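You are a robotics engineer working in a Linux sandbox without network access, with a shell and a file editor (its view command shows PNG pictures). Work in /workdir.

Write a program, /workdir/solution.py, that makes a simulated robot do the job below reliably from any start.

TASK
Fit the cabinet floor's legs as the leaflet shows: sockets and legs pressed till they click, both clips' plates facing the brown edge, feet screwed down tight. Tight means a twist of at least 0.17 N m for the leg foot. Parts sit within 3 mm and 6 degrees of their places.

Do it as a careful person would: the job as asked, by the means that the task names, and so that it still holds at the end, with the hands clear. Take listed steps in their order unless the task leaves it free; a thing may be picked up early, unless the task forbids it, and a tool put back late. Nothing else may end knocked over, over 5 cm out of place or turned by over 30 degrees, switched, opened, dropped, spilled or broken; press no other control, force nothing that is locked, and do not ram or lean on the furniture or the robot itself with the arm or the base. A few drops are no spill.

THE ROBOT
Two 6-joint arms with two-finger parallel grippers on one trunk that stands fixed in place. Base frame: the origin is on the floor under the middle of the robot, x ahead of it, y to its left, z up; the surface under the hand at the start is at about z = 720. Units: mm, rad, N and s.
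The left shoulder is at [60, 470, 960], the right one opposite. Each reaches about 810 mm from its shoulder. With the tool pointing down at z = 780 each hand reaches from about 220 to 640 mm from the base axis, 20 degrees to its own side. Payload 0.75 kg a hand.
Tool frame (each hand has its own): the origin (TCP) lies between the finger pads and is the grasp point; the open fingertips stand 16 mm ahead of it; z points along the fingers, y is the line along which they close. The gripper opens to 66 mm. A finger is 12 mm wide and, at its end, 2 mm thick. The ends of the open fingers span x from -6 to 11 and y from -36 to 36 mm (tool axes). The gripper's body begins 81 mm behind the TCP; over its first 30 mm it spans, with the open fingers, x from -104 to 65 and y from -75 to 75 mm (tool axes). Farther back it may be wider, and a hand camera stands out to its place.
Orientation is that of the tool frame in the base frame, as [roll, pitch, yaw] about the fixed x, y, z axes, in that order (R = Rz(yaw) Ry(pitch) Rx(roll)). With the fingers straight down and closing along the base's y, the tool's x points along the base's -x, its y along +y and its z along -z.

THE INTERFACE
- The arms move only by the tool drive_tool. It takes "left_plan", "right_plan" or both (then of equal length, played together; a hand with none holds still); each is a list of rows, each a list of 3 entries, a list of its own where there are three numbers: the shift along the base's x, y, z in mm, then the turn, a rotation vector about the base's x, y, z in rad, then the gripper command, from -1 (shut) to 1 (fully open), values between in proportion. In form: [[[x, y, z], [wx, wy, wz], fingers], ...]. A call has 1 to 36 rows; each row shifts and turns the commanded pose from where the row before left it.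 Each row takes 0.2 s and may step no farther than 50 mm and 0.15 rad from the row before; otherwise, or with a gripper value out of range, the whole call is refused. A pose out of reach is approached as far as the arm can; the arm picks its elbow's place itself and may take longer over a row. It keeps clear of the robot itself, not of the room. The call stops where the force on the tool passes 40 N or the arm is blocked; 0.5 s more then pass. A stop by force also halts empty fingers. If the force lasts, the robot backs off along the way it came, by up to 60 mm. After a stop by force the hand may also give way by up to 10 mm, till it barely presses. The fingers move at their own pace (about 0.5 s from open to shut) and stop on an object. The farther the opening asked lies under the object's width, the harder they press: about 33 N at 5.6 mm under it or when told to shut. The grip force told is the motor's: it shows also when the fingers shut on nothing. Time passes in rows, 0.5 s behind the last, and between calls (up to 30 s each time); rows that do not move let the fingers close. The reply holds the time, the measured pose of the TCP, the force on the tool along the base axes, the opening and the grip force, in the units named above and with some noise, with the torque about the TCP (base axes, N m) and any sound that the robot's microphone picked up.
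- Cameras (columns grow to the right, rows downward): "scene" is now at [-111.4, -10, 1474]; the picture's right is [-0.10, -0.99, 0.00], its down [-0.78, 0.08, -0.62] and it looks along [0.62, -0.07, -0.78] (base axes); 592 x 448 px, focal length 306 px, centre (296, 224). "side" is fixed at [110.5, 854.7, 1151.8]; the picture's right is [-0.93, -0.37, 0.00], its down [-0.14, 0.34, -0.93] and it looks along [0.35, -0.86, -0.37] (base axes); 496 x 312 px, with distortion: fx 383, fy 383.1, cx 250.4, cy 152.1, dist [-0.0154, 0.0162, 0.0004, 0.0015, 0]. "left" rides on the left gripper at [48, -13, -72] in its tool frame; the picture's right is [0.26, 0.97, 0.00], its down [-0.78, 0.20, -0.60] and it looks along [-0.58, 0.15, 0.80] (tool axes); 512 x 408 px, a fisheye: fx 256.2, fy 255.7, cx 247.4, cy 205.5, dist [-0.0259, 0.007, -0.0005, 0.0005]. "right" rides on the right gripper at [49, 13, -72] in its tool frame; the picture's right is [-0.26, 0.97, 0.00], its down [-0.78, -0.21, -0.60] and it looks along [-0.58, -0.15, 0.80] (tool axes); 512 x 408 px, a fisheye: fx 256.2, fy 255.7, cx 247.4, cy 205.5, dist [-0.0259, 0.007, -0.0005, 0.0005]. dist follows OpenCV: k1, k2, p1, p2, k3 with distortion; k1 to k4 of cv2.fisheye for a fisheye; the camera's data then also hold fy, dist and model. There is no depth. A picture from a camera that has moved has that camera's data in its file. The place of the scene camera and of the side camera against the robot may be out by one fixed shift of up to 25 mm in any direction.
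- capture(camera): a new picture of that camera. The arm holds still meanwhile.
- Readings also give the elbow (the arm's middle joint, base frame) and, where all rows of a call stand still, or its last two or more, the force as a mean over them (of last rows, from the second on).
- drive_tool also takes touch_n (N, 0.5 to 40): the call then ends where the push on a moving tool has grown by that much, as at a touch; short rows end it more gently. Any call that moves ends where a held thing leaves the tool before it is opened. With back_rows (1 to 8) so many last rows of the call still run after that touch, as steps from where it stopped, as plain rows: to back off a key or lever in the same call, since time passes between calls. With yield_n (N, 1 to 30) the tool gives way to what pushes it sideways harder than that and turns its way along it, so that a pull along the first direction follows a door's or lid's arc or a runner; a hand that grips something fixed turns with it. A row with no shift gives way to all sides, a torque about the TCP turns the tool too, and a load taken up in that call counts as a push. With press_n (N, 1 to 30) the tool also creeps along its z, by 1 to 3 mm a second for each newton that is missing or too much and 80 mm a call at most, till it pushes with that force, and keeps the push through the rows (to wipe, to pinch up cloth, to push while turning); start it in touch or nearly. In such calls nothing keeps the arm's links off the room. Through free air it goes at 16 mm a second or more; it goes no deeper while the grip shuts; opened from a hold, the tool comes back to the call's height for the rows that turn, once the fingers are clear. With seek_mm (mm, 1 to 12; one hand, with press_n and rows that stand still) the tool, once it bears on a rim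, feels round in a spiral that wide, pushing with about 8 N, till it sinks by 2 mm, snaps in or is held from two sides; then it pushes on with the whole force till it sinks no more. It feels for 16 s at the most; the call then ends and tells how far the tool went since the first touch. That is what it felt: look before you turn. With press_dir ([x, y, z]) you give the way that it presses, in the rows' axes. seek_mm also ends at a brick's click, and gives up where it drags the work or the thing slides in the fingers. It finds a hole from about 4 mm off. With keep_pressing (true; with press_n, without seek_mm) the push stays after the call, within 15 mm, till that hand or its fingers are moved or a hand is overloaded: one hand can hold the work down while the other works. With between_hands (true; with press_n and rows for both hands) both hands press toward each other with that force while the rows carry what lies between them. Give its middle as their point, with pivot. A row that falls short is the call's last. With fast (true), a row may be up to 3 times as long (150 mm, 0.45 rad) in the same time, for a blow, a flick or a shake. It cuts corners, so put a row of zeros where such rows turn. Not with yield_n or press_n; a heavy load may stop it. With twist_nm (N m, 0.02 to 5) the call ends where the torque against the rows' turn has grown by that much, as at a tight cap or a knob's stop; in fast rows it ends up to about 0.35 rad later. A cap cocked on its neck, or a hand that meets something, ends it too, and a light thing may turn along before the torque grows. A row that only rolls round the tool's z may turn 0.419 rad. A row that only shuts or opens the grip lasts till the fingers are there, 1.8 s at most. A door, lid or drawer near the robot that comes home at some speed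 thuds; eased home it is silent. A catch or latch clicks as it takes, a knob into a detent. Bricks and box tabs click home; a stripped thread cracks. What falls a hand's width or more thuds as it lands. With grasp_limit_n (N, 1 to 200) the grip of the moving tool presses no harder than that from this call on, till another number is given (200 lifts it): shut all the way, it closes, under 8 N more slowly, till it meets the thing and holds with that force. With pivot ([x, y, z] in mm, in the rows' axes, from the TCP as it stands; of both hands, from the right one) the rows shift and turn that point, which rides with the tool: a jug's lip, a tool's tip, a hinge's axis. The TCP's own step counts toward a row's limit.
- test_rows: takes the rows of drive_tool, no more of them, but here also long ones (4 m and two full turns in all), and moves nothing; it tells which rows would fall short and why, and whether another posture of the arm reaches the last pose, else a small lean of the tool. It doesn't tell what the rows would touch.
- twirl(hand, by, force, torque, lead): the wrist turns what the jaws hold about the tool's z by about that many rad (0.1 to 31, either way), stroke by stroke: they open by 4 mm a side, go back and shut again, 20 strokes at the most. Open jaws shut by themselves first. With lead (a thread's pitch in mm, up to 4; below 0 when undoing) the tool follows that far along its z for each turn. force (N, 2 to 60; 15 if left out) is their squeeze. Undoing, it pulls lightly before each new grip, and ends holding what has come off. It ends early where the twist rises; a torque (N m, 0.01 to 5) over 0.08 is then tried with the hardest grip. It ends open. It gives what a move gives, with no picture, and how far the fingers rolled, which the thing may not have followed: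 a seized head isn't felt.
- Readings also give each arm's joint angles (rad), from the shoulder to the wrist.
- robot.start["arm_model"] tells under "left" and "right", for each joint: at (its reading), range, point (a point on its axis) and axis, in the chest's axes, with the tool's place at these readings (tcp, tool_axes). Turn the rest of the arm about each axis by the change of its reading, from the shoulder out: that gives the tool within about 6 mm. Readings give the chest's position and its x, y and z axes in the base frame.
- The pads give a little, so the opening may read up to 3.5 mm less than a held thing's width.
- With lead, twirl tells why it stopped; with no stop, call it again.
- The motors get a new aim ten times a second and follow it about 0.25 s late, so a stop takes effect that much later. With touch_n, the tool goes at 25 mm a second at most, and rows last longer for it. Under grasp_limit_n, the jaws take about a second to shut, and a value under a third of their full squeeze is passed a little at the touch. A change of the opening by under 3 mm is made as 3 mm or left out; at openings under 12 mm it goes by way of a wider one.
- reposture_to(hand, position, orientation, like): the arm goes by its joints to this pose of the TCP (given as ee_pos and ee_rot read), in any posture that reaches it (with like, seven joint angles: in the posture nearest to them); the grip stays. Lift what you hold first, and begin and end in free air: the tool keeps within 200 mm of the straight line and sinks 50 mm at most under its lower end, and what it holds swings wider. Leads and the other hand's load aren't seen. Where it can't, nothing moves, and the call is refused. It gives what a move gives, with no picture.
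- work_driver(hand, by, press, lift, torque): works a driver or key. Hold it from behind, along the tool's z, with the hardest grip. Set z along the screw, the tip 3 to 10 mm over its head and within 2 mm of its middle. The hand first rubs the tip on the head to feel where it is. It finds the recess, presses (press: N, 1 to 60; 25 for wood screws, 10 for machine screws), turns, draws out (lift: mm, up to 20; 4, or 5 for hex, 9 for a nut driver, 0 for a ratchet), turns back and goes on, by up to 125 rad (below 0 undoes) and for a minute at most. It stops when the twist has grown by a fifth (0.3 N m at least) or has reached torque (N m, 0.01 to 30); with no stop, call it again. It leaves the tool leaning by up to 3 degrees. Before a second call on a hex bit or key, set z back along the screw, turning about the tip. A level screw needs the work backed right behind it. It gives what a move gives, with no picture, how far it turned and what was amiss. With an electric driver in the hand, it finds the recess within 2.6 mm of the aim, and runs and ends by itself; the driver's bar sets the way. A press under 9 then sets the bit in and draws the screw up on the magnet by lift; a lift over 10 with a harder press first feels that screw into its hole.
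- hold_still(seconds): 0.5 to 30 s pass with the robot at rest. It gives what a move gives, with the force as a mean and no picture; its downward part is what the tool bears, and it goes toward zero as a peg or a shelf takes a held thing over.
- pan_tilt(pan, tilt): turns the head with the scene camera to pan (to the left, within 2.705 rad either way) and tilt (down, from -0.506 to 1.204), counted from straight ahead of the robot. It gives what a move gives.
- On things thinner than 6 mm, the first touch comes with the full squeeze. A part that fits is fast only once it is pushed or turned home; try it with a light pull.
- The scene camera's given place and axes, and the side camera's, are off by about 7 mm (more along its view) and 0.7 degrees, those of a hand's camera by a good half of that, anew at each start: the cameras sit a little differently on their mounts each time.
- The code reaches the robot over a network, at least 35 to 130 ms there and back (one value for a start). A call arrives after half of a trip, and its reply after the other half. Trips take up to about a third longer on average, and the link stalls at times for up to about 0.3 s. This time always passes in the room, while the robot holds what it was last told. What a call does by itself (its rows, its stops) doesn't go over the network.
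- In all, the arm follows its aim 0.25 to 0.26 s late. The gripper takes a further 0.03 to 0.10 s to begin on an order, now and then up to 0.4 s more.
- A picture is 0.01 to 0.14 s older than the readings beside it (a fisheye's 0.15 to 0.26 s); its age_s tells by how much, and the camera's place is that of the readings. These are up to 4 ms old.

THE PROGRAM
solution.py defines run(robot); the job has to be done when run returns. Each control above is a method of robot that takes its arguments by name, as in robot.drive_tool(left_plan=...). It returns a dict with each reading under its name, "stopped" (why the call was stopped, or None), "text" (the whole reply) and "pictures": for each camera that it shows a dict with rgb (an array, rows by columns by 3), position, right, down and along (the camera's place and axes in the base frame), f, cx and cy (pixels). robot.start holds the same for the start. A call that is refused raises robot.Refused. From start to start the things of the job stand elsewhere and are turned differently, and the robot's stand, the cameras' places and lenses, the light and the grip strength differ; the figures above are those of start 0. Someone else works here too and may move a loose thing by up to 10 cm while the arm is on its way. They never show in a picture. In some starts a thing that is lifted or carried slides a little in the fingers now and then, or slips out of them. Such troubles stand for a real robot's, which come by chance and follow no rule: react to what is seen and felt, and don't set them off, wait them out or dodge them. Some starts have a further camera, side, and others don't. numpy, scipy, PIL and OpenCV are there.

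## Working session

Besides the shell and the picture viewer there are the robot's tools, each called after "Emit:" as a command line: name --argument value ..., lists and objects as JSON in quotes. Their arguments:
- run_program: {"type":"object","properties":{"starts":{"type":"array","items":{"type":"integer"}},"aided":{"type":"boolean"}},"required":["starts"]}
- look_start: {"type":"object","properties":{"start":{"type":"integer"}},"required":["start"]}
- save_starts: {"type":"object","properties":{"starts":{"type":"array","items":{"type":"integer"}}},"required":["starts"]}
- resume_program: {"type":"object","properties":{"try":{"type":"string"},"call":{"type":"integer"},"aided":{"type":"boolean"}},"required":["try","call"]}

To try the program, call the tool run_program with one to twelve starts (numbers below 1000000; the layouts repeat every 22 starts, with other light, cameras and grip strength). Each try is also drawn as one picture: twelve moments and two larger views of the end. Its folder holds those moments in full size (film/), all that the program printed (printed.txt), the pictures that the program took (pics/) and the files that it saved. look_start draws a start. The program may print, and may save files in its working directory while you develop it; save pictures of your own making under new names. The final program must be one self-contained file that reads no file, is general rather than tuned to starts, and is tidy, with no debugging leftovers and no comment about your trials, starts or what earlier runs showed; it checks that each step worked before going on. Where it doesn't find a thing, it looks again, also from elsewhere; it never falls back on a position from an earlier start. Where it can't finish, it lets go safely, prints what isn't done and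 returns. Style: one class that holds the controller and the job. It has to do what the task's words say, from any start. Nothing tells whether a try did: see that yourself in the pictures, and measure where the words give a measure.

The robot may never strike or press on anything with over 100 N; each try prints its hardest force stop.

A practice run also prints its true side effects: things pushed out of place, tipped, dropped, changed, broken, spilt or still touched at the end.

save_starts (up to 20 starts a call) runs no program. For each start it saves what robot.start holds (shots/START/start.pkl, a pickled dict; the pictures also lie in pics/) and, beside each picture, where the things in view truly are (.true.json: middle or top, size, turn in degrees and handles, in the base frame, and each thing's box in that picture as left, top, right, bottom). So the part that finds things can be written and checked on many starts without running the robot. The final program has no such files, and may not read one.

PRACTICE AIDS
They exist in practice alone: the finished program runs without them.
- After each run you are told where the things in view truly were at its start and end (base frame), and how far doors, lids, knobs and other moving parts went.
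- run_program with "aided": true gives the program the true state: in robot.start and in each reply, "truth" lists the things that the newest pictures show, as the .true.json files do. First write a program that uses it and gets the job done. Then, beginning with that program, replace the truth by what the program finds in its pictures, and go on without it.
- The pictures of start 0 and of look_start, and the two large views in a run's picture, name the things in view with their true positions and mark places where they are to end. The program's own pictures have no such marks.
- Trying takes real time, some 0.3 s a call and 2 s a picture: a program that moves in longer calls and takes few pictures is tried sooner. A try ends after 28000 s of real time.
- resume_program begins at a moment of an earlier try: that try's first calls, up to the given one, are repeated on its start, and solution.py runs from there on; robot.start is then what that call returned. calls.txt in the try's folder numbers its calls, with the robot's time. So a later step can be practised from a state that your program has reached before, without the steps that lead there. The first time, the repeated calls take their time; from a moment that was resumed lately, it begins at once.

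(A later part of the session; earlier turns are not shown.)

View /workdir/tmp/a.png

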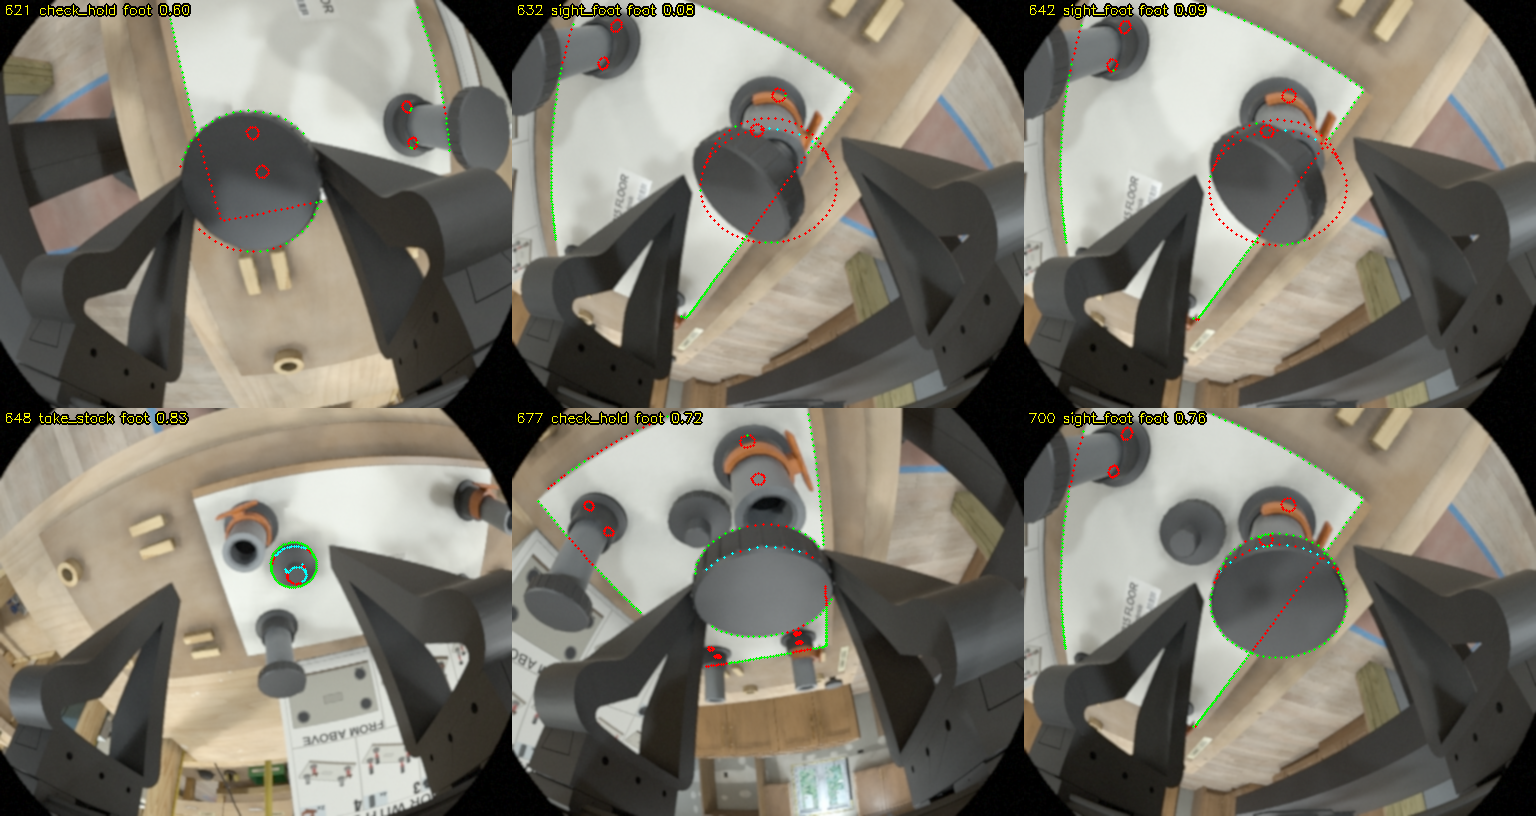

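```bash
cd /workdir; cat src/a_geom.py src/b_vision.py
```

```text
"""Fits a cabinet floor's legs: four sockets, four legs, two toe-kick clips and four feet.

Poses are 4 x 4 matrices in the base frame, lengths are in mm. A part's own frame has its z along
the part's axis, pointing up when the part is fitted.
"""
import heapq
from itertools import product
from types import SimpleNamespace as Record

import cv2
import numpy as np
from scipy.optimize import least_squares
from scipy.spatial.transform import Rotation

X, Y, Z = np.eye(3)
DEG = np.pi / 180
FLIP = np.diag([1., -1, -1, 1])


# ---------------------------------------------------------------- geometry

def altered(record, **changes):
    return Record(**{**vars(record), **changes})


def unit(v):
    v = np.asarray(v, float)
    return v / (np.linalg.norm(v, axis=-1, keepdims=True) + 1e-12)


def norm(v):
    return np.linalg.norm(v, axis=-1)


def wrap(angle, period=2 * np.pi):
    return (angle + period / 2) % period - period / 2


def turn(vector):
    return cv2.Rodrigues(np.array(vector, float))[0]


def rotvec(matrix):
    return Rotation.from_matrix(matrix[:3, :3]).as_rotvec()


def angle_between(a, b):
    return np.arccos(np.clip(unit(a) @ unit(b), -1, 1))


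def swing(a, b):
    """The least rotation that takes direction a to direction b."""
    return turn(unit(np.cross(a, b) + 1e-9 * X) * angle_between(a, b))


def pose(position=(0, 0, 0), axes=np.eye(3)):
    T = np.eye(4)
    T[:3, :3], T[:3, 3] = axes, position
    return T


def inverse(T):
    return pose(-T[:3, 3] @ T[:3, :3], T[:3, :3].T)


def apply(T, points):
    return np.asarray(points, float) @ T[:3, :3].T + T[:3, 3]


def shifted(T, by):
    return pose(by) @ T


def spun(angle):
    return pose(axes=turn(angle * Z))


def nudged(T, step):
    """T shifted by step[:3] and turned about its own origin by step[3:], in the outer axes."""
    return pose(T[:3, 3] + step[:3], turn(step[3:]) @ T[:3, :3])


def difference(A, B):
    """The step that nudges B to A."""
    return np.r_[A[:3, 3] - B[:3, 3], rotvec(A[:3, :3] @ B[:3, :3].T)]


def heading_of(v):
    return np.arctan2(v[..., 1], v[..., 0])


def pointing(heading, lean):
    """Tool axes with the fingers leaning from straight down toward a heading, the camera below."""
    return turn(heading * Z) @ turn(-lean * Y) @ np.diag([-1., 1, -1])


# ---------------------------------------------------------------- the arms

UPPER_ARM, FOREARM, HAND = np.array([60., 0, 300]), 300., 199.7
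JOINT_LOW = np.array([-2.93, -1.7, 0.15, -2.93, -1.7, -2.93])
JOINT_HIGH = np.array([2.93, 1.2, 2.99, 2.93, 2.08, 2.93])
LEAST_BEND = 34.5 * DEG  # of the elbow: the arm follows its aim poorly when it is nearly straight
PLAY = np.array([0.14, 0.68, 0.32, 0.1, 0.2, 0.12]) * DEG
STIFFNESS = np.array([80., 300, 280, 42, 105, 40]) * 1e3
FLANGE = np.array([[0, 0, 1.], [0, 1, 0], [-1, 0, 0]])


def chain(shoulder, q):
    """The tool's pose, and a point on each joint's axis with its direction."""
    waist = turn(q[0] * Z)
    upper = waist @ turn(q[1] * Y)
    fore = upper @ turn((q[2] - np.pi / 2) * Y)
    rolled = fore @ turn(q[3] * X)
    hand = rolled @ turn(q[4] * Y) @ turn(q[5] * X)
    elbow = shoulder + upper @ UPPER_ARM
    wrist = elbow + fore[:, 0] * FOREARM
    points = np.array([shoulder, shoulder, elbow, wrist, wrist, wrist])
    axes = np.array([Z, upper[:, 1], upper[:, 1], fore[:, 0], rolled[:, 1], hand[:, 0]])
    return pose(wrist + hand[:, 0] * HAND, hand @ FLANGE), points, axes


def forward(shoulder, q):
    return chain(shoulder, q)[0]


def wrist_span(shoulder, T):
    return T[..., :3, 3] - HAND * T[..., :3, 2] - shoulder


def solve(shoulder, T):
    """Joint angles, elbow up and wrist bent down, for a tool pose or an array of them."""
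    wrist, upper = wrist_span(shoulder, T), norm(UPPER_ARM)
    span = np.clip(norm(wrist), 50, upper + FOREARM - 1e-6)
    crank = np.arctan2(UPPER_ARM[0], UPPER_ARM[2])
    at_shoulder = np.arccos((upper ** 2 + span ** 2 - FOREARM ** 2) / (2 * upper * span))
    at_elbow = np.arccos((upper ** 2 + FOREARM ** 2 - span ** 2) / (2 * upper * FOREARM))
    q0 = heading_of(wrist)
    q1 = np.arctan2(norm(wrist[..., :2]), wrist[..., 2]) - at_shoulder - crank
    q2 = np.pi - at_elbow + crank
    along = np.stack([np.cos(q0) * np.sin(q1 + q2), np.sin(q0) * np.sin(q1 + q2), np.cos(q1 + q2)], -1)
    sideways = np.stack([-np.sin(q0), np.cos(q0), 0 * q0], -1)
    M = np.stack([along, sideways, np.cross(along, sideways)], -2) @ T[..., :3, :3] @ FLANGE.T
    return np.stack([q0, q1, q2, np.arctan2(M[..., 1, 0], -M[..., 2, 0]), np.arccos(np.clip(M[..., 0, 0], -1, 1)),
                     np.arctan2(M[..., 0, 1], M[..., 0, 2])], -1)


def droop(shoulder, q):
    """How far the arm's weight bends each joint beyond its command."""
    T, points, _ = chain(shoulder, q)
    outward = np.array([np.cos(q[0]), np.sin(q[0]), 0])
    elbow, wrist, hand = (np.array([points[2], points[3], points[3] + 85 * T[:3, 2]]) - shoulder) @ outward
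    about_shoulder = 9.81 * (0.4 * elbow + 0.35 * (elbow + wrist) + 0.8 * hand)
    about_elbow = 9.81 * (0.35 * (wrist - elbow) + 0.8 * (hand - elbow))
    return np.array([0, about_shoulder / 370e3, about_elbow / 420e3, 0, 0, 0])


def bend(shoulder, q, force, at):
    """How far the commands must lead the joints for the tool to exert a force at a point."""
    _, points, axes = chain(shoulder, q)
    return (np.cross(at - points, force) * axes).sum(1) / STIFFNESS


# ---------------------------------------------------------------- shapes

def tube(radius, low, high, bore=0., at=(0, 0), gap=0.):
    """A round solid along z; gap is half the angle of a slot that opens toward +x."""
    return Record(radius=radius, low=low, high=high, bore=bore, centre=np.array([*at, 0.]), gap=gap)


def block(low, high):
    return Record(radius=0, low=np.array(low, float), high=np.array(high, float))


def first_hit(solids, origin, rays):
    """The distance along each ray to the solids, inf where it misses them."""
    nearest = np.full(len(rays), np.inf)
    rays = np.where(np.abs(rays) < 1e-9, 1e-9, rays)
    for s in solids:
        if not s.radius:
            a, b = (s.low + 0.05 - origin) / rays, (s.high - 0.05 - origin) / rays
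            enter, leave = np.minimum(a, b).max(1), np.maximum(a, b).min(1)
        else:
            o, d = (origin - s.centre)[..., :2], rays[:, :2]
            square = (d * d).sum(1)
            middle = -(d * o).sum(1) / square
            miss = (o * o).sum(-1) / square - middle ** 2
            half = np.sqrt(np.maximum((s.radius - 0.05) ** 2 / square - miss, 0))
            a, b = (s.low + 0.05 - origin[..., 2]) / rays[:, 2], (s.high - 0.05 - origin[..., 2]) / rays[:, 2]
            enter, leave = np.maximum(middle - half, np.minimum(a, b)), np.minimum(middle + half, np.maximum(a, b))
            if s.bore:
                half = np.sqrt(np.maximum((s.bore + 0.05) ** 2 / square - miss, 0))
                for _ in range(2):
                    at = o + d * enter[:, None]
                    in_slot = at[:, 0] > np.cos(s.gap) * norm(at)
                    through = (np.abs(np.maximum(enter, 0) - middle) < half) | (in_slot & (enter < middle - half))
                    enter = np.where(through, middle + half + 1e-6, np.where(in_slot, np.inf, enter))
                    enter = np.minimum(enter, 1e6)
        nearest = np.where((enter < leave) & (enter > 0), np.minimum(nearest, enter), nearest)
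    return nearest


def edge_points(solids, eye, spacing):
    """Points and tangents along all edges of the solids, with the round sides' limbs from the eye."""
    points, tangents = [], []

    def line(a, b):
        n = max(1, round(norm(b - a) / spacing))
        points.append(a + np.outer((np.arange(n) + 0.5) / n, b - a))
        tangents.append(np.tile(unit(b - a), (n, 1)))

    for s in solids:
        if not s.radius:
            for corner in np.ndindex(2, 2, 2):
                start = np.where(corner, s.high, s.low)
                for axis in np.flatnonzero(np.array(corner) == 0):
                    line(start, np.where(np.arange(3) == axis, s.high, start))
            continue
        for radius in filter(None, (s.radius, s.bore)):
            n = max(10, round(2 * (np.pi - s.gap) * radius / spacing))
            a = s.gap + (np.arange(n) + 0.5) / n * 2 * (np.pi - s.gap)
            for z in (s.low, s.high):
                points.append(s.centre + np.c_[radius * np.cos(a), radius * np.sin(a), np.full(n, z)])
                tangents.append(np.c_[-np.sin(a), np.cos(a), np.zeros(n)])
            offset = (eye - s.centre)[:2]
            angles = [s.gap, -s.gap] if s.gap else []
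            if norm(offset) > radius and (radius == s.radius or s.gap):
                limbs = wrap(heading_of(offset) + np.array([1, -1]) * np.arccos(radius / norm(offset)))
                angles += list(limbs[np.abs(limbs) > s.gap])
            for a in angles:
                foot = s.centre + radius * np.array([np.cos(a), np.sin(a), 0])
                line(foot + s.low * Z, foot + s.high * Z)
    return np.concatenate(points), np.concatenate(tangents)


def outline(shape, eye):
    """The edges seen from the eye: points, directions across them, and tints.

    Where an edge bounds the shape, the direction points away from it and the tint is the mix of colours
    that rises that way. Inner edges have no tint.
    """
    points, tangents = edge_points(shape.solids, eye, shape.spacing)
    rays = unit(points - eye)
    seen = first_hit(shape.solids, eye, rays) > norm(points - eye) - 0.8
    points, across = points[seen], unit(np.cross(tangents[seen], rays[seen]))
    plus, minus = (np.isinf(first_hit(shape.solids, eye, unit(points + 0.5 * s * across - eye))) for s in (1, -1))
    across[minus] *= -1
    return points, across, np.outer(plus != minus, shape.tint)


# ---------------------------------------------------------------- pictures

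def make_view(picture):
    axes = Rotation.from_matrix(np.column_stack([picture[k] for k in ('right', 'down', 'along')])).as_matrix()
    rgb = cv2.GaussianBlur(np.asarray(picture['rgb'], np.float32), (0, 0), 0.6)
    view = Record(rgb=rgb, T=pose(picture['position'], axes), fisheye=picture.get('model') == 'fisheye',
                  focal=np.array([picture['f'], picture.get('fy', picture['f'])]),
                  centre=np.array([picture['cx'], picture['cy']]), dist=picture.get('dist', [0, 0, 0, 0]),
                  clear=np.zeros(rgb.shape[:2], np.uint8))
    view.clear[3:-3, 3:-3] = 1
    if view.fisheye:
        rows, columns = np.indices(view.clear.shape)
        view.clear[np.hypot(columns - view.centre[0], rows - view.centre[1]) > 1.03 * view.focal[0]] = 0
    return view


def project(view, points):
    local = (points - view.T[:3, 3]) @ view.T[:3, :3]
    off_axis = norm(local[..., :2]) + 1e-9
    if view.fisheye:
        angle = np.minimum(np.arctan2(off_axis, local[..., 2]), 1.5)
        radius = angle + sum(k * angle ** (2 * i + 3) for i, k in enumerate(view.dist[:4]))
    else:
        radius = off_axis / np.maximum(local[..., 2], 1e-3)
    return local[..., :2] * (radius / off_axis)[..., None] * view.focal + view.centre


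def sample(image, pixels, method=cv2.INTER_LINEAR):
    grid = np.asarray(pixels, np.float32)
    if not grid.size:
        return np.zeros(grid.shape[:-1] + image.shape[2:], image.dtype)
    values = cv2.remap(image, grid.reshape(len(grid), -1, 2), None, method)
    return values.reshape(grid.shape[:-1] + image.shape[2:])


def is_clear(view, pixels):
    return sample(view.clear, pixels, cv2.INTER_NEAREST) > 0


def find_edges(view, points, across, tints, reach):
    """Searches across each expected edge. Returns what the pose fit needs of those in plain view."""
    pixels = project(view, points)
    slopes = np.stack([(project(view, points + 0.1 * axis) - pixels) * 10 for axis in np.eye(3)], -1)
    along = np.einsum('nij,nj->ni', slopes, np.cross(across, unit(points - view.T[:3, 3])))
    normals = unit(along[:, ::-1] * [1, -1])
    normals *= np.sign(np.einsum('ni,nij,nj->n', normals, slopes, across))[:, None]
    shown = is_clear(view, pixels + 2 * normals) & is_clear(view, pixels - 2 * normals)
    points, pixels, slopes, normals, tints = (a[shown] for a in (points, pixels, slopes, normals, tints))
    bounding = tints.any(1)
    steps = np.arange(-reach - 1.5, reach + 1.6, 0.5)
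    places = pixels[:, None] + steps[:, None] * normals[:, None]
    profile = sample(view.rgb, places)
    change = profile[:, 4:] - profile[:, :-4]
    rise = np.where(bounding[:, None], np.einsum('nsc,nc->ns', change, tints), norm(change) / 1.7)
    before, here, after, steps = rise[:, :-2], rise[:, 1:-1], rise[:, 2:], steps[3:-3]
    strength = np.maximum(here - 2, 0) / (np.abs(here) + np.where(bounding, 18, 8)[:, None])
    strength *= (here >= before) & (here > after) & is_clear(view, places[:, 3:-3])
    best = np.arange(len(points)), (strength * np.exp(-0.7 * (steps / reach) ** 2)).argmax(1)
    curve = np.minimum(before[best] - 2 * here[best] + after[best], -1e-3)
    offsets = steps[best[1]] + 0.25 * np.clip((before[best] - after[best]) / curve, -1, 1)
    return Record(points=points, offsets=offsets, strength=strength[best], bounding=bounding,
                  slopes=np.einsum('ni,nij->nj', normals, slopes))


def fit_pose(view, shape, start, spread, reaches=(8, 5, 3, 2, 2), expected=None):
    """Refines a shape's pose by its edges in a picture.

    spread says how far the pose may lie from the expected one: six deviations, or a covariance.
    The result holds the pose, its information matrix and the share of the edges that was found.
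    """
    expected = start if expected is None else expected
    prior = np.diag(np.asarray(spread, float) ** -2) if np.ndim(spread) == 1 else np.linalg.inv(spread)
    T = start
    for reach in reaches:
        points, across, tints = shape.outline(shape, apply(inverse(T), view.T[:3, 3]))
        e = find_edges(view, apply(T, points), across @ T[:3, :3].T, tints, reach)
        jacobian = np.c_[e.slopes, np.cross(e.points - T[:3, 3], e.slopes)]
        trust = np.where(e.bounding, 1, 0.4)
        step, drift = np.zeros(6), difference(T, expected)
        for scale in np.linspace(reach, max(0.25 * reach, 0.5), 5):
            misfit = e.offsets - jacobian @ step
            weights = trust * e.strength / (1 + (misfit / scale) ** 2) ** 2 / max(scale, 0.7) ** 2
            information = jacobian.T @ (jacobian * weights[:, None])
            step = np.linalg.solve(information + prior, jacobian.T @ (weights * e.offsets) - prior @ drift)
        T = nudged(T, step)
    agrees = np.minimum(2 * e.strength, 1) * np.exp(-0.5 * (e.offsets - jacobian @ step) ** 2)
    return Record(T=T, information=information, edges=e, agrees=agrees, count=len(agrees),
                  score=(trust * agrees).sum() / (trust.sum() + 3))


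def best_fit(fits):
    return max(fits, key=lambda fit: fit.score)


# ---------------------------------------------------------------- the floor and the fingers

FLOOR_HALF, FLOOR_THICKNESS, BROWN_EDGE = np.array([112.25, 190.]), 18., 9.5
HOLES = np.array([[x, y, 0] for x in (-68.35, 67.95) for y in (139.65, -139.65)])
PEG_OFFSET, HOLE_RADIUS = 16., 4.8
WHITE_TINT = (0.4, 0, -1.2)


def floor_outline(shape, eye):
    """The edges of the floor's white face, its holes and the parts fitted to it; the brown edge is toward -x."""
    points, tangents = edge_points([block([*-FLOOR_HALF, 0], [*FLOOR_HALF, 1e-3])], eye, 5)
    keep = (points[:, 2] == 0) & (tangents[:, 2] < 0.5)
    points, tangents = points[keep], tangents[keep]
    outward = np.abs(tangents[:, [1, 0, 2]]) * np.sign(points)
    white_side_shows = (((eye - points) * outward).sum(1) > 0) & (outward[:, 0] >= 0)
    points[white_side_shows, 2] = -FLOOR_THICKNESS
    a = np.arange(14) * np.pi / 7
    ring = np.c_[np.cos(a), np.sin(a), 0 * a]
    holes = [hole + side * PEG_OFFSET * Y + HOLE_RADIUS * ring for hole in HOLES for side in (1, -1)]
    points, outward = np.concatenate([points] + holes), np.concatenate([outward] + [-ring] * len(holes))
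    across = unit(np.cross(np.cross(outward, Z), points - eye))
    across *= np.sign((across * outward).sum(1) + 1e-9)[:, None]
    pieces = [(points, across, np.tile(WHITE_TINT, (len(points), 1)))]
    for kind, T in shape.fitted:
        points, across, tints = outline(kind, apply(inverse(T), eye))
        keep = tints.any(1) & (apply(T, points)[:, 2] > -0.5)
        keep[::2] &= norm(T[:3, 3] - eye) < 170
        pieces.append((apply(T, points[keep]), across[keep] @ T[:3, :3].T, tints[keep]))
    points, across, tints = (np.concatenate(a) for a in zip(*pieces))
    seen = np.ones(len(points), bool)
    for kind, T in shape.fitted:
        seen &= first_hit(kind.solids, apply(inverse(T), eye), unit(points - eye) @ T[:3, :3]) > norm(points - eye) - 1
    return points[seen], across[seen], tints[seen]


def floor_shape(fitted=()):
    return Record(outline=floor_outline, fitted=fitted)


def finger_outline(shape, eye):
    """The straight edges of both fingertips, in the tool's frame."""
    points, across = [], []
    for side in (1, -1):
        y, mirror = shape.opening / 2, np.array([1, side, 1])
        for a, b, outward, n in (((-0.9, y, 15.5), (8.9, y, 15.5), Z, 5),
                                 ((-0.9, y, 15.5), (-17.3, y + 4.6, -29.5), -X - Y, 16),
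                                 ((8.9, y + 2.1, 15.5), (15.9, y + 17.3, -19.5), X + Y, 16)):
            a, b = a * mirror, b * mirror
            line = a + np.outer(np.linspace(0.12, 0.88, n), b - a)
            normal = unit(np.cross(b - a, line - eye))
            points.append(line)
            across.append(normal * np.sign(normal @ (outward * mirror))[:, None])
    points = np.concatenate(points)
    return points, np.concatenate(across), np.tile((0.5, 0.5, 0), (len(points), 1))


def finger_hulls(opening, side):
    """Convex pieces that hide what one finger hides from the hand's camera, in the tool's frame."""
    tip = [(-1.4, -0.3, 16), (9.4, -0.3, 16), (9.4, 2.5, 16), (-1.4, 2.5, 16)]
    waist = [(-14.5, 3.3, -20), (16.4, -0.3, -20), (16.4, 18, -20)]
    root = [(-36, 9, -80), (22, -0.3, -80), (22, 30, -80)]
    boss = [(x, y, z) for y in (8, 33) for x, z in ((12, -23), (21, -30), (24, -40), (24, -80))]
    return [(np.array(piece) + opening / 2 * Y) * [1, side, 1] for piece in (tip + waist, waist + root, boss)]


def hide(view, corners):
    """Marks the picture of a convex body as not to be used."""
    between = corners[:, None, None] + np.linspace(0, 0.5, 4)[:, None] * (corners[None] - corners[:, None])[:, :, None]
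    hull = cv2.convexHull(np.round(project(view, between.reshape(-1, 3))).astype(np.int32))
    cv2.fillConvexPoly(view.clear, hull, 0)


def whiteness(view):
    """A map that is high on the floor's white face, whatever the camera's colour cast."""
    blueness = np.log((view.rgb[..., 2] + 8) / (view.rgb[..., 0] + 8))
    bright = view.rgb[..., 2] / np.percentile(view.rgb[..., 2][view.clear > 0], 97)
    white = np.median(blueness[(bright > 0.85) & (view.clear > 0)])
    return (np.clip(1.6 - (white - blueness) / 0.13, 0, 1) * np.clip(bright / 0.2 - 1.5, 0, 1)).astype(np.float32)


def search_floor(view, around, extent, angles):
    """The floor's rough pose: where a white rectangle of its size best matches the picture."""
    cell, border = 4., 5
    half = np.round(FLOOR_HALF / cell).astype(int)
    template = np.pad(np.ones(2 * half + 1, np.float32), border, constant_values=-3)
    cells = half + border + int(extent / cell)
    grid = np.pad(np.moveaxis(np.indices(2 * cells + 1), 0, -1) - cells, ((0, 0), (0, 0), (0, 1))) * cell
    white, best = (2 * whiteness(view) - 1) * view.clear, (-np.inf, None)
    for angle in angles:
        frame = around @ spun(angle)
        match = cv2.matchTemplate(sample(white, project(view, apply(frame, grid))), template, cv2.TM_CCORR)
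        at = np.array(np.unravel_index(match.argmax(), match.shape))
        if match.max() > best[0]:
            best = match.max(), frame @ pose(grid[tuple(at + half + border)])
    return best[1]
```

```bash
cd /workdir; cat src/c_parts.py
```

```text
# ---------------------------------------------------------------- the parts and the bench

PAD = np.array([3., 0, 7])
ALL_ROUND, HALF_ROUND, FINE_ROUND = range(0, 360, 30), range(0, 180, 15), range(0, 360, 15)
STEEP = (30, 36, 42, 47, 52)


def either_way(spin):
    return [spin + half + aside for half in (0, 180) for aside in (-12, 0, 12)]


def grasp(height, spin, lean, pad=PAD):
    """The tool's pose in a part's frame, with a point of the pads at a height on the part's axis."""
    axes = pointing(spin, lean)
    return pose(height * Z - axes @ pad, axes)


def resting(skin, axes):
    """The pose in which a part with these axes touches a level surface at the origin."""
    return pose(-(skin @ axes[2]).min() * Z, axes)


def grip(width, height, leans, spins=FINE_ROUND, at=(0, 0), firm=True):
    """A spot by which the fingers can take a part. One that isn't firm serves only to move the part, not to fit it."""
    return [(pose([*at, 0]) @ grasp(height, spin * DEG, lean * DEG), width, lean, firm)
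            for lean in sorted({*leans, *(-lean for lean in leans)}) for spin in spins]


def part_kind(name, solids, rests, grips, easy_lean, tint=(1, 0, 0), **traits):
    """A kind of part; angles are in degrees.

    rests: how it can lie, as a tilt, a spin about its own axis and the headings to try.
    easy_lean: up to what angle with its axis the tool holds it well.
    puts: tilts at which it can be let go on the floor, each with the tilt at which it then comes to rest.
    fits: the spins at which it fits its place. seat: how high its middle then is above the floor.
    entry: how much higher than that it first meets what it goes into. bite: how far past that it is surely in.
    """
    skin = edge_points(solids, 1e3 * Y, 7)[0]
    lies = [[spun(heading * DEG) @ resting(skin, turn(tilt * DEG * Y) @ turn(spin * DEG * Z)) for heading in headings]
            for tilt, spin, headings in rests]
    T, width, lean, firm = map(np.array, zip(*grips))
    grasps = Record(T=T, width=width, firm=firm, cost=0.4 * (lean < 0) + (lean / easy_lean) ** 2 + 2 * ~firm)
    return Record(name=name, solids=solids, skin=skin, lies=lies, grasps=grasps, tint=tint, outline=outline,
                  spacing=2.5, **traits)


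SOCKET = part_kind(
    'socket', [tube(28, -7, -3), tube(21, -4, 17, bore=17.5), tube(4.4, -17.3, -6, at=(0, PEG_OFFSET)),
               tube(4.4, -17.3, -6, at=(0, -PEG_OFFSET))],
    rests=[(0, 0, [0]), (24, 0, ALL_ROUND), (36, 0, ALL_ROUND), (109, 0, ALL_ROUND), (180, 0, [0])],
    grips=grip(42, 11.5, range(0, 71, 10)) + grip(56, -5, range(90, 161, 10)), easy_lean=60,
    puts=[(0, 0), (30, 30), (105, 109)], fits=(0, 180), seat=6.7, entry=10.6, bite=3)
LEG = part_kind(
    'leg', [tube(15.9, -37.4, 37.4)], tint=(1.6, 0, -0.8), rests=[(90, 0, HALF_ROUND), (0, 0, [0])],
    grips=grip(32, 18, range(0, 71, 5)) + grip(32, 0, range(60, 121, 10)) + grip(32, -18, range(125, 151, 10))
    + grip(32, 29, range(45, 106, 15), firm=False) + grip(32, -29, range(75, 136, 15), firm=False), easy_lean=200,
    puts=[(90, 90)], fits=FINE_ROUND, seat=42.7, entry=18.4, bite=4)
CLIP = part_kind(
    'clip', [tube(20.6, -7, 7, bore=16.6, gap=45 * DEG), block([-28.1, -19.8, -6.3], [-25.1, 19.8, 6.3]),
             block([-25.2, -4.9, -6.5], [-18, 4.9, 6.5])], tint=(-0.4, 0, 1.2),
    rests=[(0, 0, FINE_ROUND), (90, 0, HALF_ROUND), (90, 180, HALF_ROUND), (90, 90, ALL_ROUND)],
    grips=grip(41, 5, range(0, 71, 10), (-15, 0, 15, 165, 180, 195))
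    + grip(41, 5, (0, 10, 20, *STEEP), (-30, 30, 150, 210), firm=False)
    + grip(41, 5, STEEP[1:], either_way(0), firm=False)
    + grip(39.6, 4, (0, 10, 20, *STEEP), either_way(0), (-26.6, 0), False)
    + grip(14, 5, range(0, 41, 10), either_way(90), (-21.5, 0), False)
    + sum((grip(42.6, 5, STEEP, either_way(90), (-6.8, 13 * side), False)
           + grip(53, 5, STEEP, either_way(51 * side), (-6.8, 2.6 * side), False) for side in (1, -1)), []),
    easy_lean=35, puts=[(0, 0), (25, 0)], fits=(0,), seat=31.7, entry=55.4, bite=2.5)
FOOT = part_kind(
    'foot', [tube(25.1, 3.6, 14.8), tube(9.8, -14.9, 5)],
    rests=[(0, 0, [0]), (50, 0, ALL_ROUND), (90, 0, ALL_ROUND), (180, 0, [0])],
    grips=grip(50, 8, range(0, 91, 10)) + grip(50, 2.5, range(120, 146, 5)), easy_lean=90,
    puts=[(0, 0), (50, 50), (70, 50), (76, 50), (82, 50), (88, 50), (95, 50)],
    fits=FINE_ROUND, seat=81, entry=14, bite=2.4)
KINDS = (SOCKET, LEG, CLIP, FOOT)
PLATE = pose([-26.6, 0, 0])


def close_up(kind):
    """A part's shape for close pictures, in which a leg may be lighter or darker than what lies behind it."""
    return altered(kind, tint=(0, 0, 0)) if kind is LEG else kind


TABLE_LEVEL, BOARD_LEVEL = -30., -18.
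TABLE_LOW, TABLE_HIGH = np.array([-203., -578]), np.array([330., 578])
BENCH = ([block([-400, -900, -80], [600, 900, TABLE_LEVEL]), block([-165, -440, -40], [155, 440, BOARD_LEVEL]),
          block([-FLOOR_HALF[0] - BROWN_EDGE, -FLOOR_HALF[1], -30], [*FLOOR_HALF, 0])]
         + [tube(19, -30, 0, at=(x, y)) for x in (80.25, -89.75) for y in (405, -405)]
         + [block([x - 6, y - 22.5, -30], [x + 6, y + 22.5, -6]) for x in (95.5, 64.5, -75, -106) for y in (255, -255)])
TRUNK = [block([-200, -700, 400], [170, 700, 885])]
LEAFLET = Record(solids=[block([0, -210, -0.2], [297, 210, 0])], outline=outline, tint=WHITE_TINT, spacing=10)


# ---------------------------------------------------------------- clearances

HAND_BOXES = (((-20, -75, -105), (25, 75, -81), (2, 9, 2)), ((44, -28, -92), (65, 28, -72), (2, 4, 2)),
              ((-108, -22, -143), (-62, 22, -101), (3, 3, 2)), ((-60, -30, -140), (25, 30, -105), (3, 3, 2)),
              ((-35, -35, -235), (35, 35, -165), (2, 2, 2)))
HAND_SPACE = [block(np.subtract(low, 14), np.add(high, 14))
              for low, high, *_ in HAND_BOXES + (((-20, -60, -81), (25, 60, 10)), ((-35, -35, -165), (35, 35, -140)))]


def hand_points(opening):
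    """Points on the hand in the tool's frame, and the room that each of them needs."""
    fingers = []
    for depth in (0, 4, 9, 15, 23, 32, 43, 56, 70, 85):
        front = 8.9 + 0.2 * depth if depth < 36 else 25
        thick = 2.1 + 0.44 * depth if depth < 36 else 34
        fingers += [(x, side * (opening / 2 + y), 15.5 - depth) for side in (1, -1) for y in (0, thick)
                    for x in (-0.9 - 0.37 * depth, 3, front)]
    body = [np.array(low) + np.subtract(high, low) * index / np.subtract(counts, 1)
            for low, high, counts in HAND_BOXES for index in np.ndindex(*counts)]
    points = np.array(fingers + body)
    return points, np.interp(-points[:, 2], [-15, 10, 70], [0, 2, 8])


def solid_set(bodies):
    """Bodies, each a list of solids with a pose, laid out for distance queries."""
    rows = [(apply(T, s.centre + (s.low + s.high) / 2 * Z), T[:3, :3], [s.radius, s.radius, (s.high - s.low) / 2], True)
            if s.radius else (apply(T, (s.low + s.high) / 2), T[:3, :3], (s.high - s.low) / 2, False)
            for solids, T in bodies for s in solids]
    return Record(**{key: np.array(column) for key, column in zip(('middle', 'axes', 'half', 'round'), zip(*rows))})


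def distances(solids, points):
    """How far each point lies outside the nearest solid."""
    middle = points.mean(0)
    near = norm(solids.middle - middle) < norm(solids.half) + norm(points - middle).max() + 40
    local = np.abs((points - solids.middle[near, None]) @ solids.axes[near])
    is_round = solids.round[near]
    local[is_round, :, 0] = norm(local[is_round, :, :2])
    local[is_round, :, 1] = 0
    beyond = local - solids.half[near, None]
    return (norm(np.maximum(beyond, 0)) + np.minimum(beyond.max(-1), 0)).min(0)


# ---------------------------------------------------------------- finding loose parts

CELL, MAP_LEVEL = 2.5, -5.
BOARD_TONE = np.array([0.145, 0, -0.15], np.float32)
MAP = np.array([[(x, y, MAP_LEVEL) for y in np.arange(-700, 700, CELL)] for x in np.arange(-330, 450, CELL)])
SKY = [turn(k * 2.4 * Z) @ turn(np.arcsin(np.sqrt((k + 0.5) / 14)) * Y) @ Z for k in range(12)]


def corners_of(low, high):
    return np.array([np.where(corner, high, low) for corner in np.ndindex(2, 2, 2)], float)


def support_level(point):
    """The height of the panel, board or table at a point in the floor's frame."""
    return max((s.high[2] for s in BENCH[:3] if ((s.low < point) & (point < s.high))[:2].all()), default=TABLE_LEVEL)


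def colour_casts(view, floor):
    """The camera's colour cast, as a logarithm, at each point of the kit board in view."""
    beside = [*range(-420, -219, 20), *range(220, 421, 20)]
    points = apply(floor, list(product(range(-140, 141, 20), beside, [BOARD_LEVEL])))
    pixels = project(view, points[norm(points - view.T[:3, 3]) < 400])
    tones = np.log(sample(view.rgb, pixels[is_clear(view, pixels)]) + 8)
    return list(tones - tones[:, 1:2] - BOARD_TONE)


def colour_maps(view, floor, cast):
    """Maps of the bench from above, for grey and for orange: 1 on a part, -1 beside it and 0 where it isn't seen."""
    tone = np.log(view.rgb + 8) - cast
    warmth, redness, light = tone[..., 0] - tone[..., 2], tone[..., 0] - tone[..., 1], view.rgb[..., 1]
    grey = (0.13 - warmth) / 0.05
    off_panel = altered(view, clear=np.ones_like(view.clear))
    hide(off_panel, apply(floor, corners_of(BENCH[2].low - 6, BENCH[2].high + [6, 6, 0])))
    panel = off_panel.clear == 0
    if (panel & (grey > 0) & (view.clear > 0)).sum() > 200:
        shade = light / np.percentile(light[panel & (grey > 0) & (view.clear > 0)], 80)
        on_white = np.maximum((0.47 - shade) / 0.06, np.minimum((-0.055 - warmth) / 0.025, (0.88 - shade) / 0.05))
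        grey = np.where(panel, np.minimum(grey, on_white), grey)
    grey[view.rgb[..., 0] > 245] = -1
    pixels = project(view, apply(floor, MAP))
    return [sample(np.clip(image, -1, 1).astype(np.float32), pixels) * is_clear(view, pixels)
            for image in (grey, np.minimum(redness - 0.33, warmth - 0.55) / 0.06)]


def silhouette(kind, T, eye, window):
    """Which cells of a window of the map a part covers, seen from the eye; all in the floor's frame."""
    rays = unit(MAP[window] - eye)
    hits = first_hit(kind.solids, apply(inverse(T), eye), rays.reshape(-1, 3) @ T[:3, :3])
    return np.isfinite(hits).reshape(rays.shape[:2]).astype(np.float32)


def match(colours, kind, T, eye, cell, search):
    """Slides a part's silhouette over the map. Returns how well it matches at best, and its pose there."""
    window, wider = (tuple(slice(c - half, c + half + 1) for c in cell) for half in (25, 25 + search))
    inside = silhouette(kind, T, eye, window)
    border = cv2.dilate(inside, np.ones((5, 5))) - inside
    scores = (cv2.matchTemplate(colours[wider], inside, cv2.TM_CCORR)
              - cv2.matchTemplate(np.maximum(colours[wider], 0), border, cv2.TM_CCORR)) / (inside.sum() + 1)
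    shift = np.array(np.unravel_index(scores.argmax(), scores.shape)) - search
    return scores.max(), shifted(T, [*shift * CELL, 0])


def shading_error(view, kind, T):
    """How far a part's picture differs from the shading that light from above would give it."""
    eye = apply(inverse(T), view.T[:3, 3])
    sideways = unit(np.cross(eye, [0.36, 0.48, 0.8]))
    rays = unit((np.argwhere(np.ones((33, 33))) - 16) * 2.6 @ [sideways, np.cross(sideways, unit(eye))] - eye)
    depths = first_hit(kind.solids, eye, rays)
    inner = cv2.erode(np.isfinite(depths).reshape(33, 33).astype(np.uint8), np.ones((2, 2))).ravel() > 0
    points = eye + rays[inner] * (depths[inner, None] - 0.3)
    pixels = project(view, apply(T, points))
    points, pixels = points[is_clear(view, pixels)], pixels[is_clear(view, pixels)]
    if len(points) < 20:
        return 1.
    lit = np.mean([np.isinf(first_hit(kind.solids, points, np.tile(way @ T[:3, :3], (len(points), 1))))
                   for way in SKY], 0)
    misfit = np.log(sample(view.rgb, pixels)[:, 2] + 10) - 0.6 * np.log(lit + 0.12)
    return np.abs(misfit - np.median(misfit)).mean()


def loose_part(kind, T, quality, known=0., merit=0.):
    """quality tells how well the part was seen, known how sure its spin or the way round it lies is.

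    leeway is by how much the fingers may brush its surroundings, if it can't be taken otherwise.
    """
    return Record(kind=kind, T=T, quality=quality, known=known, merit=merit, misses=[], looks=0, leeway=0)


def appraise(view, floor, colours, cell, kind, start, level):
    """Fits a part to the picture from a rough pose on the bench and judges how well it explains what is seen."""
    eye = apply(inverse(floor), view.T[:3, 3])
    scale = view.focal[0] / norm(start[:3, 3] - eye)
    spread = [8, 8, 4, *[(12 if kind is CLIP or kind is LEG else 7) * DEG] * 3]
    fit = fit_pose(view, kind, floor @ start, spread, np.maximum(np.array([7, 5, 3, 2, 1]) * scale, 2))
    T = inverse(floor) @ fit.T
    cover = match(colours, kind, T, eye, cell, 1)[0]
    if cover < 0.4 or fit.score < 0.3:
        return None
    height = T[2, 3] + (kind.skin @ T[2, :3]).min() - level
    tilt = angle_between(T[:3, 2], Z)
    oddness = min(abs(tilt - angle_between(lies[0][:3, 2], Z)) for lies in kind.lies) if kind is FOOT else 0
    merit = cover + fit.score + fit.agrees.sum() / 330 - (height / 25) ** 2 - (oddness / (35 * DEG)) ** 2
    if kind is LEG and abs(T[2, 2]) > 0.7:
        merit -= 0.5
    if kind is not CLIP:
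        merit -= 2.5 * shading_error(view, kind, fit.T)
    shown = is_clear(view, project(view, apply(fit.T, kind.skin * 1.1))).mean()
    return loose_part(kind, fit.T, (merit + 0.3 * min(scale, 1.5)) * shown ** 3, merit=merit)


def recognise(view, floor, colours, kinds, cell):
    """The kind and pose of part that best explain the picture around a cell of the map, or None."""
    eye, spot = apply(inverse(floor), view.T[:3, 3]), MAP[cell]

    def on_sight_line(z):
        return eye + (spot - eye) * (z - eye[2]) / (spot[2] - eye[2])

    def best_of(starts):
        parts = [appraise(view, floor, colours, cell, kind, T, level) for kind, T in starts]
        return max(filter(None, parts), key=lambda part: part.merit, default=None)

    level, guesses = support_level(on_sight_line(support_level(spot) + 15)), []
    for kind in kinds:
        for lies in kind.lies:
            tries = [match(colours, kind, pose(on_sight_line(level + T[2, 3]), T[:3, :3]), eye, cell, 9) for T in lies]
            guesses += [(cover, kind, T) for cover, T in sorted(tries, key=lambda found: -found[0])[:3]]
    guesses.sort(key=lambda guess: -guess[0])
    part = best_of((kind, T) for cover, kind, T in guesses[:12] if cover > max(0.25, guesses[0][0] - 0.35))
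    if part is None or part.quality < 0.7:
        return part
    sways = [np.r_[0, 0, 0, axis * 15 * DEG] for axis in (0 * X, X, -X, Y, -Y)]
    return best_of((part.kind, nudged(inverse(floor) @ part.T, sway)) for sway in sways) or part


def find_parts(view, floor, maps, wanted):
    """The loose parts of the wanted kinds that a picture shows."""
    eye, parts = apply(inverse(floor), view.T[:3, 3]), []
    below = (eye + (MAP - eye) * (TABLE_LEVEL + 15 - eye[2]) / (MAP_LEVEL - eye[2]))[..., :2]
    in_range = ((norm(MAP - eye) < min(430, 2.3 * (eye[2] - MAP_LEVEL)))
                & (np.abs(MAP[..., :2] - [60, 0]) < [290, 600]).all(-1)
                & (below > TABLE_LOW - 10).all(-1) & (below < TABLE_HIGH + 10).all(-1))
    for colours, kinds, least in zip(maps, ((SOCKET, LEG, FOOT), (CLIP,)), (0.36, 0.12)):
        colours, open_cells = colours.copy(), in_range.astype(np.uint8)
        kinds = [kind for kind in kinds if kind.name in wanted]
        for _ in range(14 if kinds else 0):
            density = cv2.GaussianBlur(np.maximum(colours, 0), (0, 0), 5) * open_cells
            cell = np.unravel_index(density.argmax(), density.shape)
            if density[cell] < least:
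                break
            part = recognise(view, floor, colours, kinds, cell)
            cv2.circle(open_cells, (int(cell[1]), int(cell[0])), 6 if part else 13, 0, -1)
            if part:
                window = tuple(slice(c - 34, c + 35) for c in cell)
                covered = cv2.dilate(silhouette(part.kind, inverse(floor) @ part.T, eye, window), np.ones((3, 3)))
                colours[window] *= 1 - covered
                where = apply(inverse(floor), part.T[:3, 3])[:2]
                if (all(norm(part.T[:3, 3] - other.T[:3, 3]) > 25 for other in parts)
                        and (where > TABLE_LOW - 5).all() and (where < TABLE_HIGH + 5).all()):
                    parts.append(part)
    return parts


def is_gone(view, floor, maps, part):
    """Whether the picture shows bare bench where a part should be."""
    eye, middle = apply(inverse(floor), [view.T[:3, 3], part.T[:3, 3]])
    if norm(middle - eye) > min(430, 2.5 * (eye[2] - middle[2])):
        return False
    on_map = eye + (middle - eye) * (MAP_LEVEL - eye[2]) / (middle[2] - eye[2])
    cell = np.round((on_map - MAP[0, 0])[:2] / CELL).astype(int)
    window = tuple(slice(max(c - 25, 0), c + 26) for c in cell)
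    inside = silhouette(part.kind, inverse(floor) @ part.T, eye, window)
    return (maps[part.kind is CLIP][window] * inside).sum() < -0.55 * inside.sum()


def bore_evidence(view, T):
    """Positive if the picture shows that a leg's +z end is the open one, negative if it shows the opposite."""
    eye = apply(inverse(T), view.T[:3, 3])
    end, a = np.sign(eye[2]), np.arange(24) * np.pi / 12
    face = end * LEG.solids[0].high * Z
    facing = unit(eye - face)[2] * end
    middle, rim = (project(view, apply(T, face + radius * np.c_[np.cos(a), np.sin(a), 0 * a])) for radius in (5, 13))
    if facing < 0.3 or not is_clear(view, np.r_[middle, rim]).all():
        return 0.
    middle, rim = (np.median(sample(view.rgb, pixels)[:, 1]) + 5 for pixels in (middle, rim))
    return end * np.clip((0.8 - middle / rim) / 0.2, -1, 1) * min(facing * view.focal[0] / norm(eye - face) / 0.6, 1)


def sight_pegs(view, T):
    """How far a socket seen side on is spun from the pose T, how doubtful that is and whether the pegs show clearly."""
    bare = altered(SOCKET, solids=SOCKET.solids[:2])
    spread = [4, 4, 4, 2 * DEG, 2 * DEG, 2 * DEG]
    body = best_fit(fit_pose(view, bare, shifted(T, T[:3, 2] * along), spread, (12, 8, 5, 3, 2, 2), T)
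                    for along in (-4, 0, 4)).T
    covariance = np.diag([0.5] * 3 + [DEG] * 3) ** 2
    covariance[3:, 3:] += np.outer(body[:3, 2], body[:3, 2]) * (10 * DEG) ** 2
    fits = []
    for spin in range(0, 180, 12):
        fit = fit_pose(view, SOCKET, body @ spun(spin * DEG), covariance, (5, 3, 2, 2))
        on_pegs = (apply(inverse(fit.T), fit.edges.points)[:, 2] < -7.5) & fit.edges.bounding
        fit.merit, fit.spin = (fit.agrees[on_pegs] - 0.4).sum(), wrap(heading_of((inverse(T) @ fit.T)[:, 0]), np.pi)
        fits.append(fit)
    best = max(fits, key=lambda fit: fit.merit)
    rival = max((fit.merit for fit in fits if abs(wrap(fit.spin - best.spin, np.pi)) > 8 * DEG), default=0)
    doubt = np.sqrt(body[:3, 2] @ np.linalg.inv(best.information + np.linalg.inv(covariance))[3:, 3:] @ body[:3, 2])
    return Record(spin=best.spin, doubt=doubt, clear=best.merit > max(rival + 1, 3))
```

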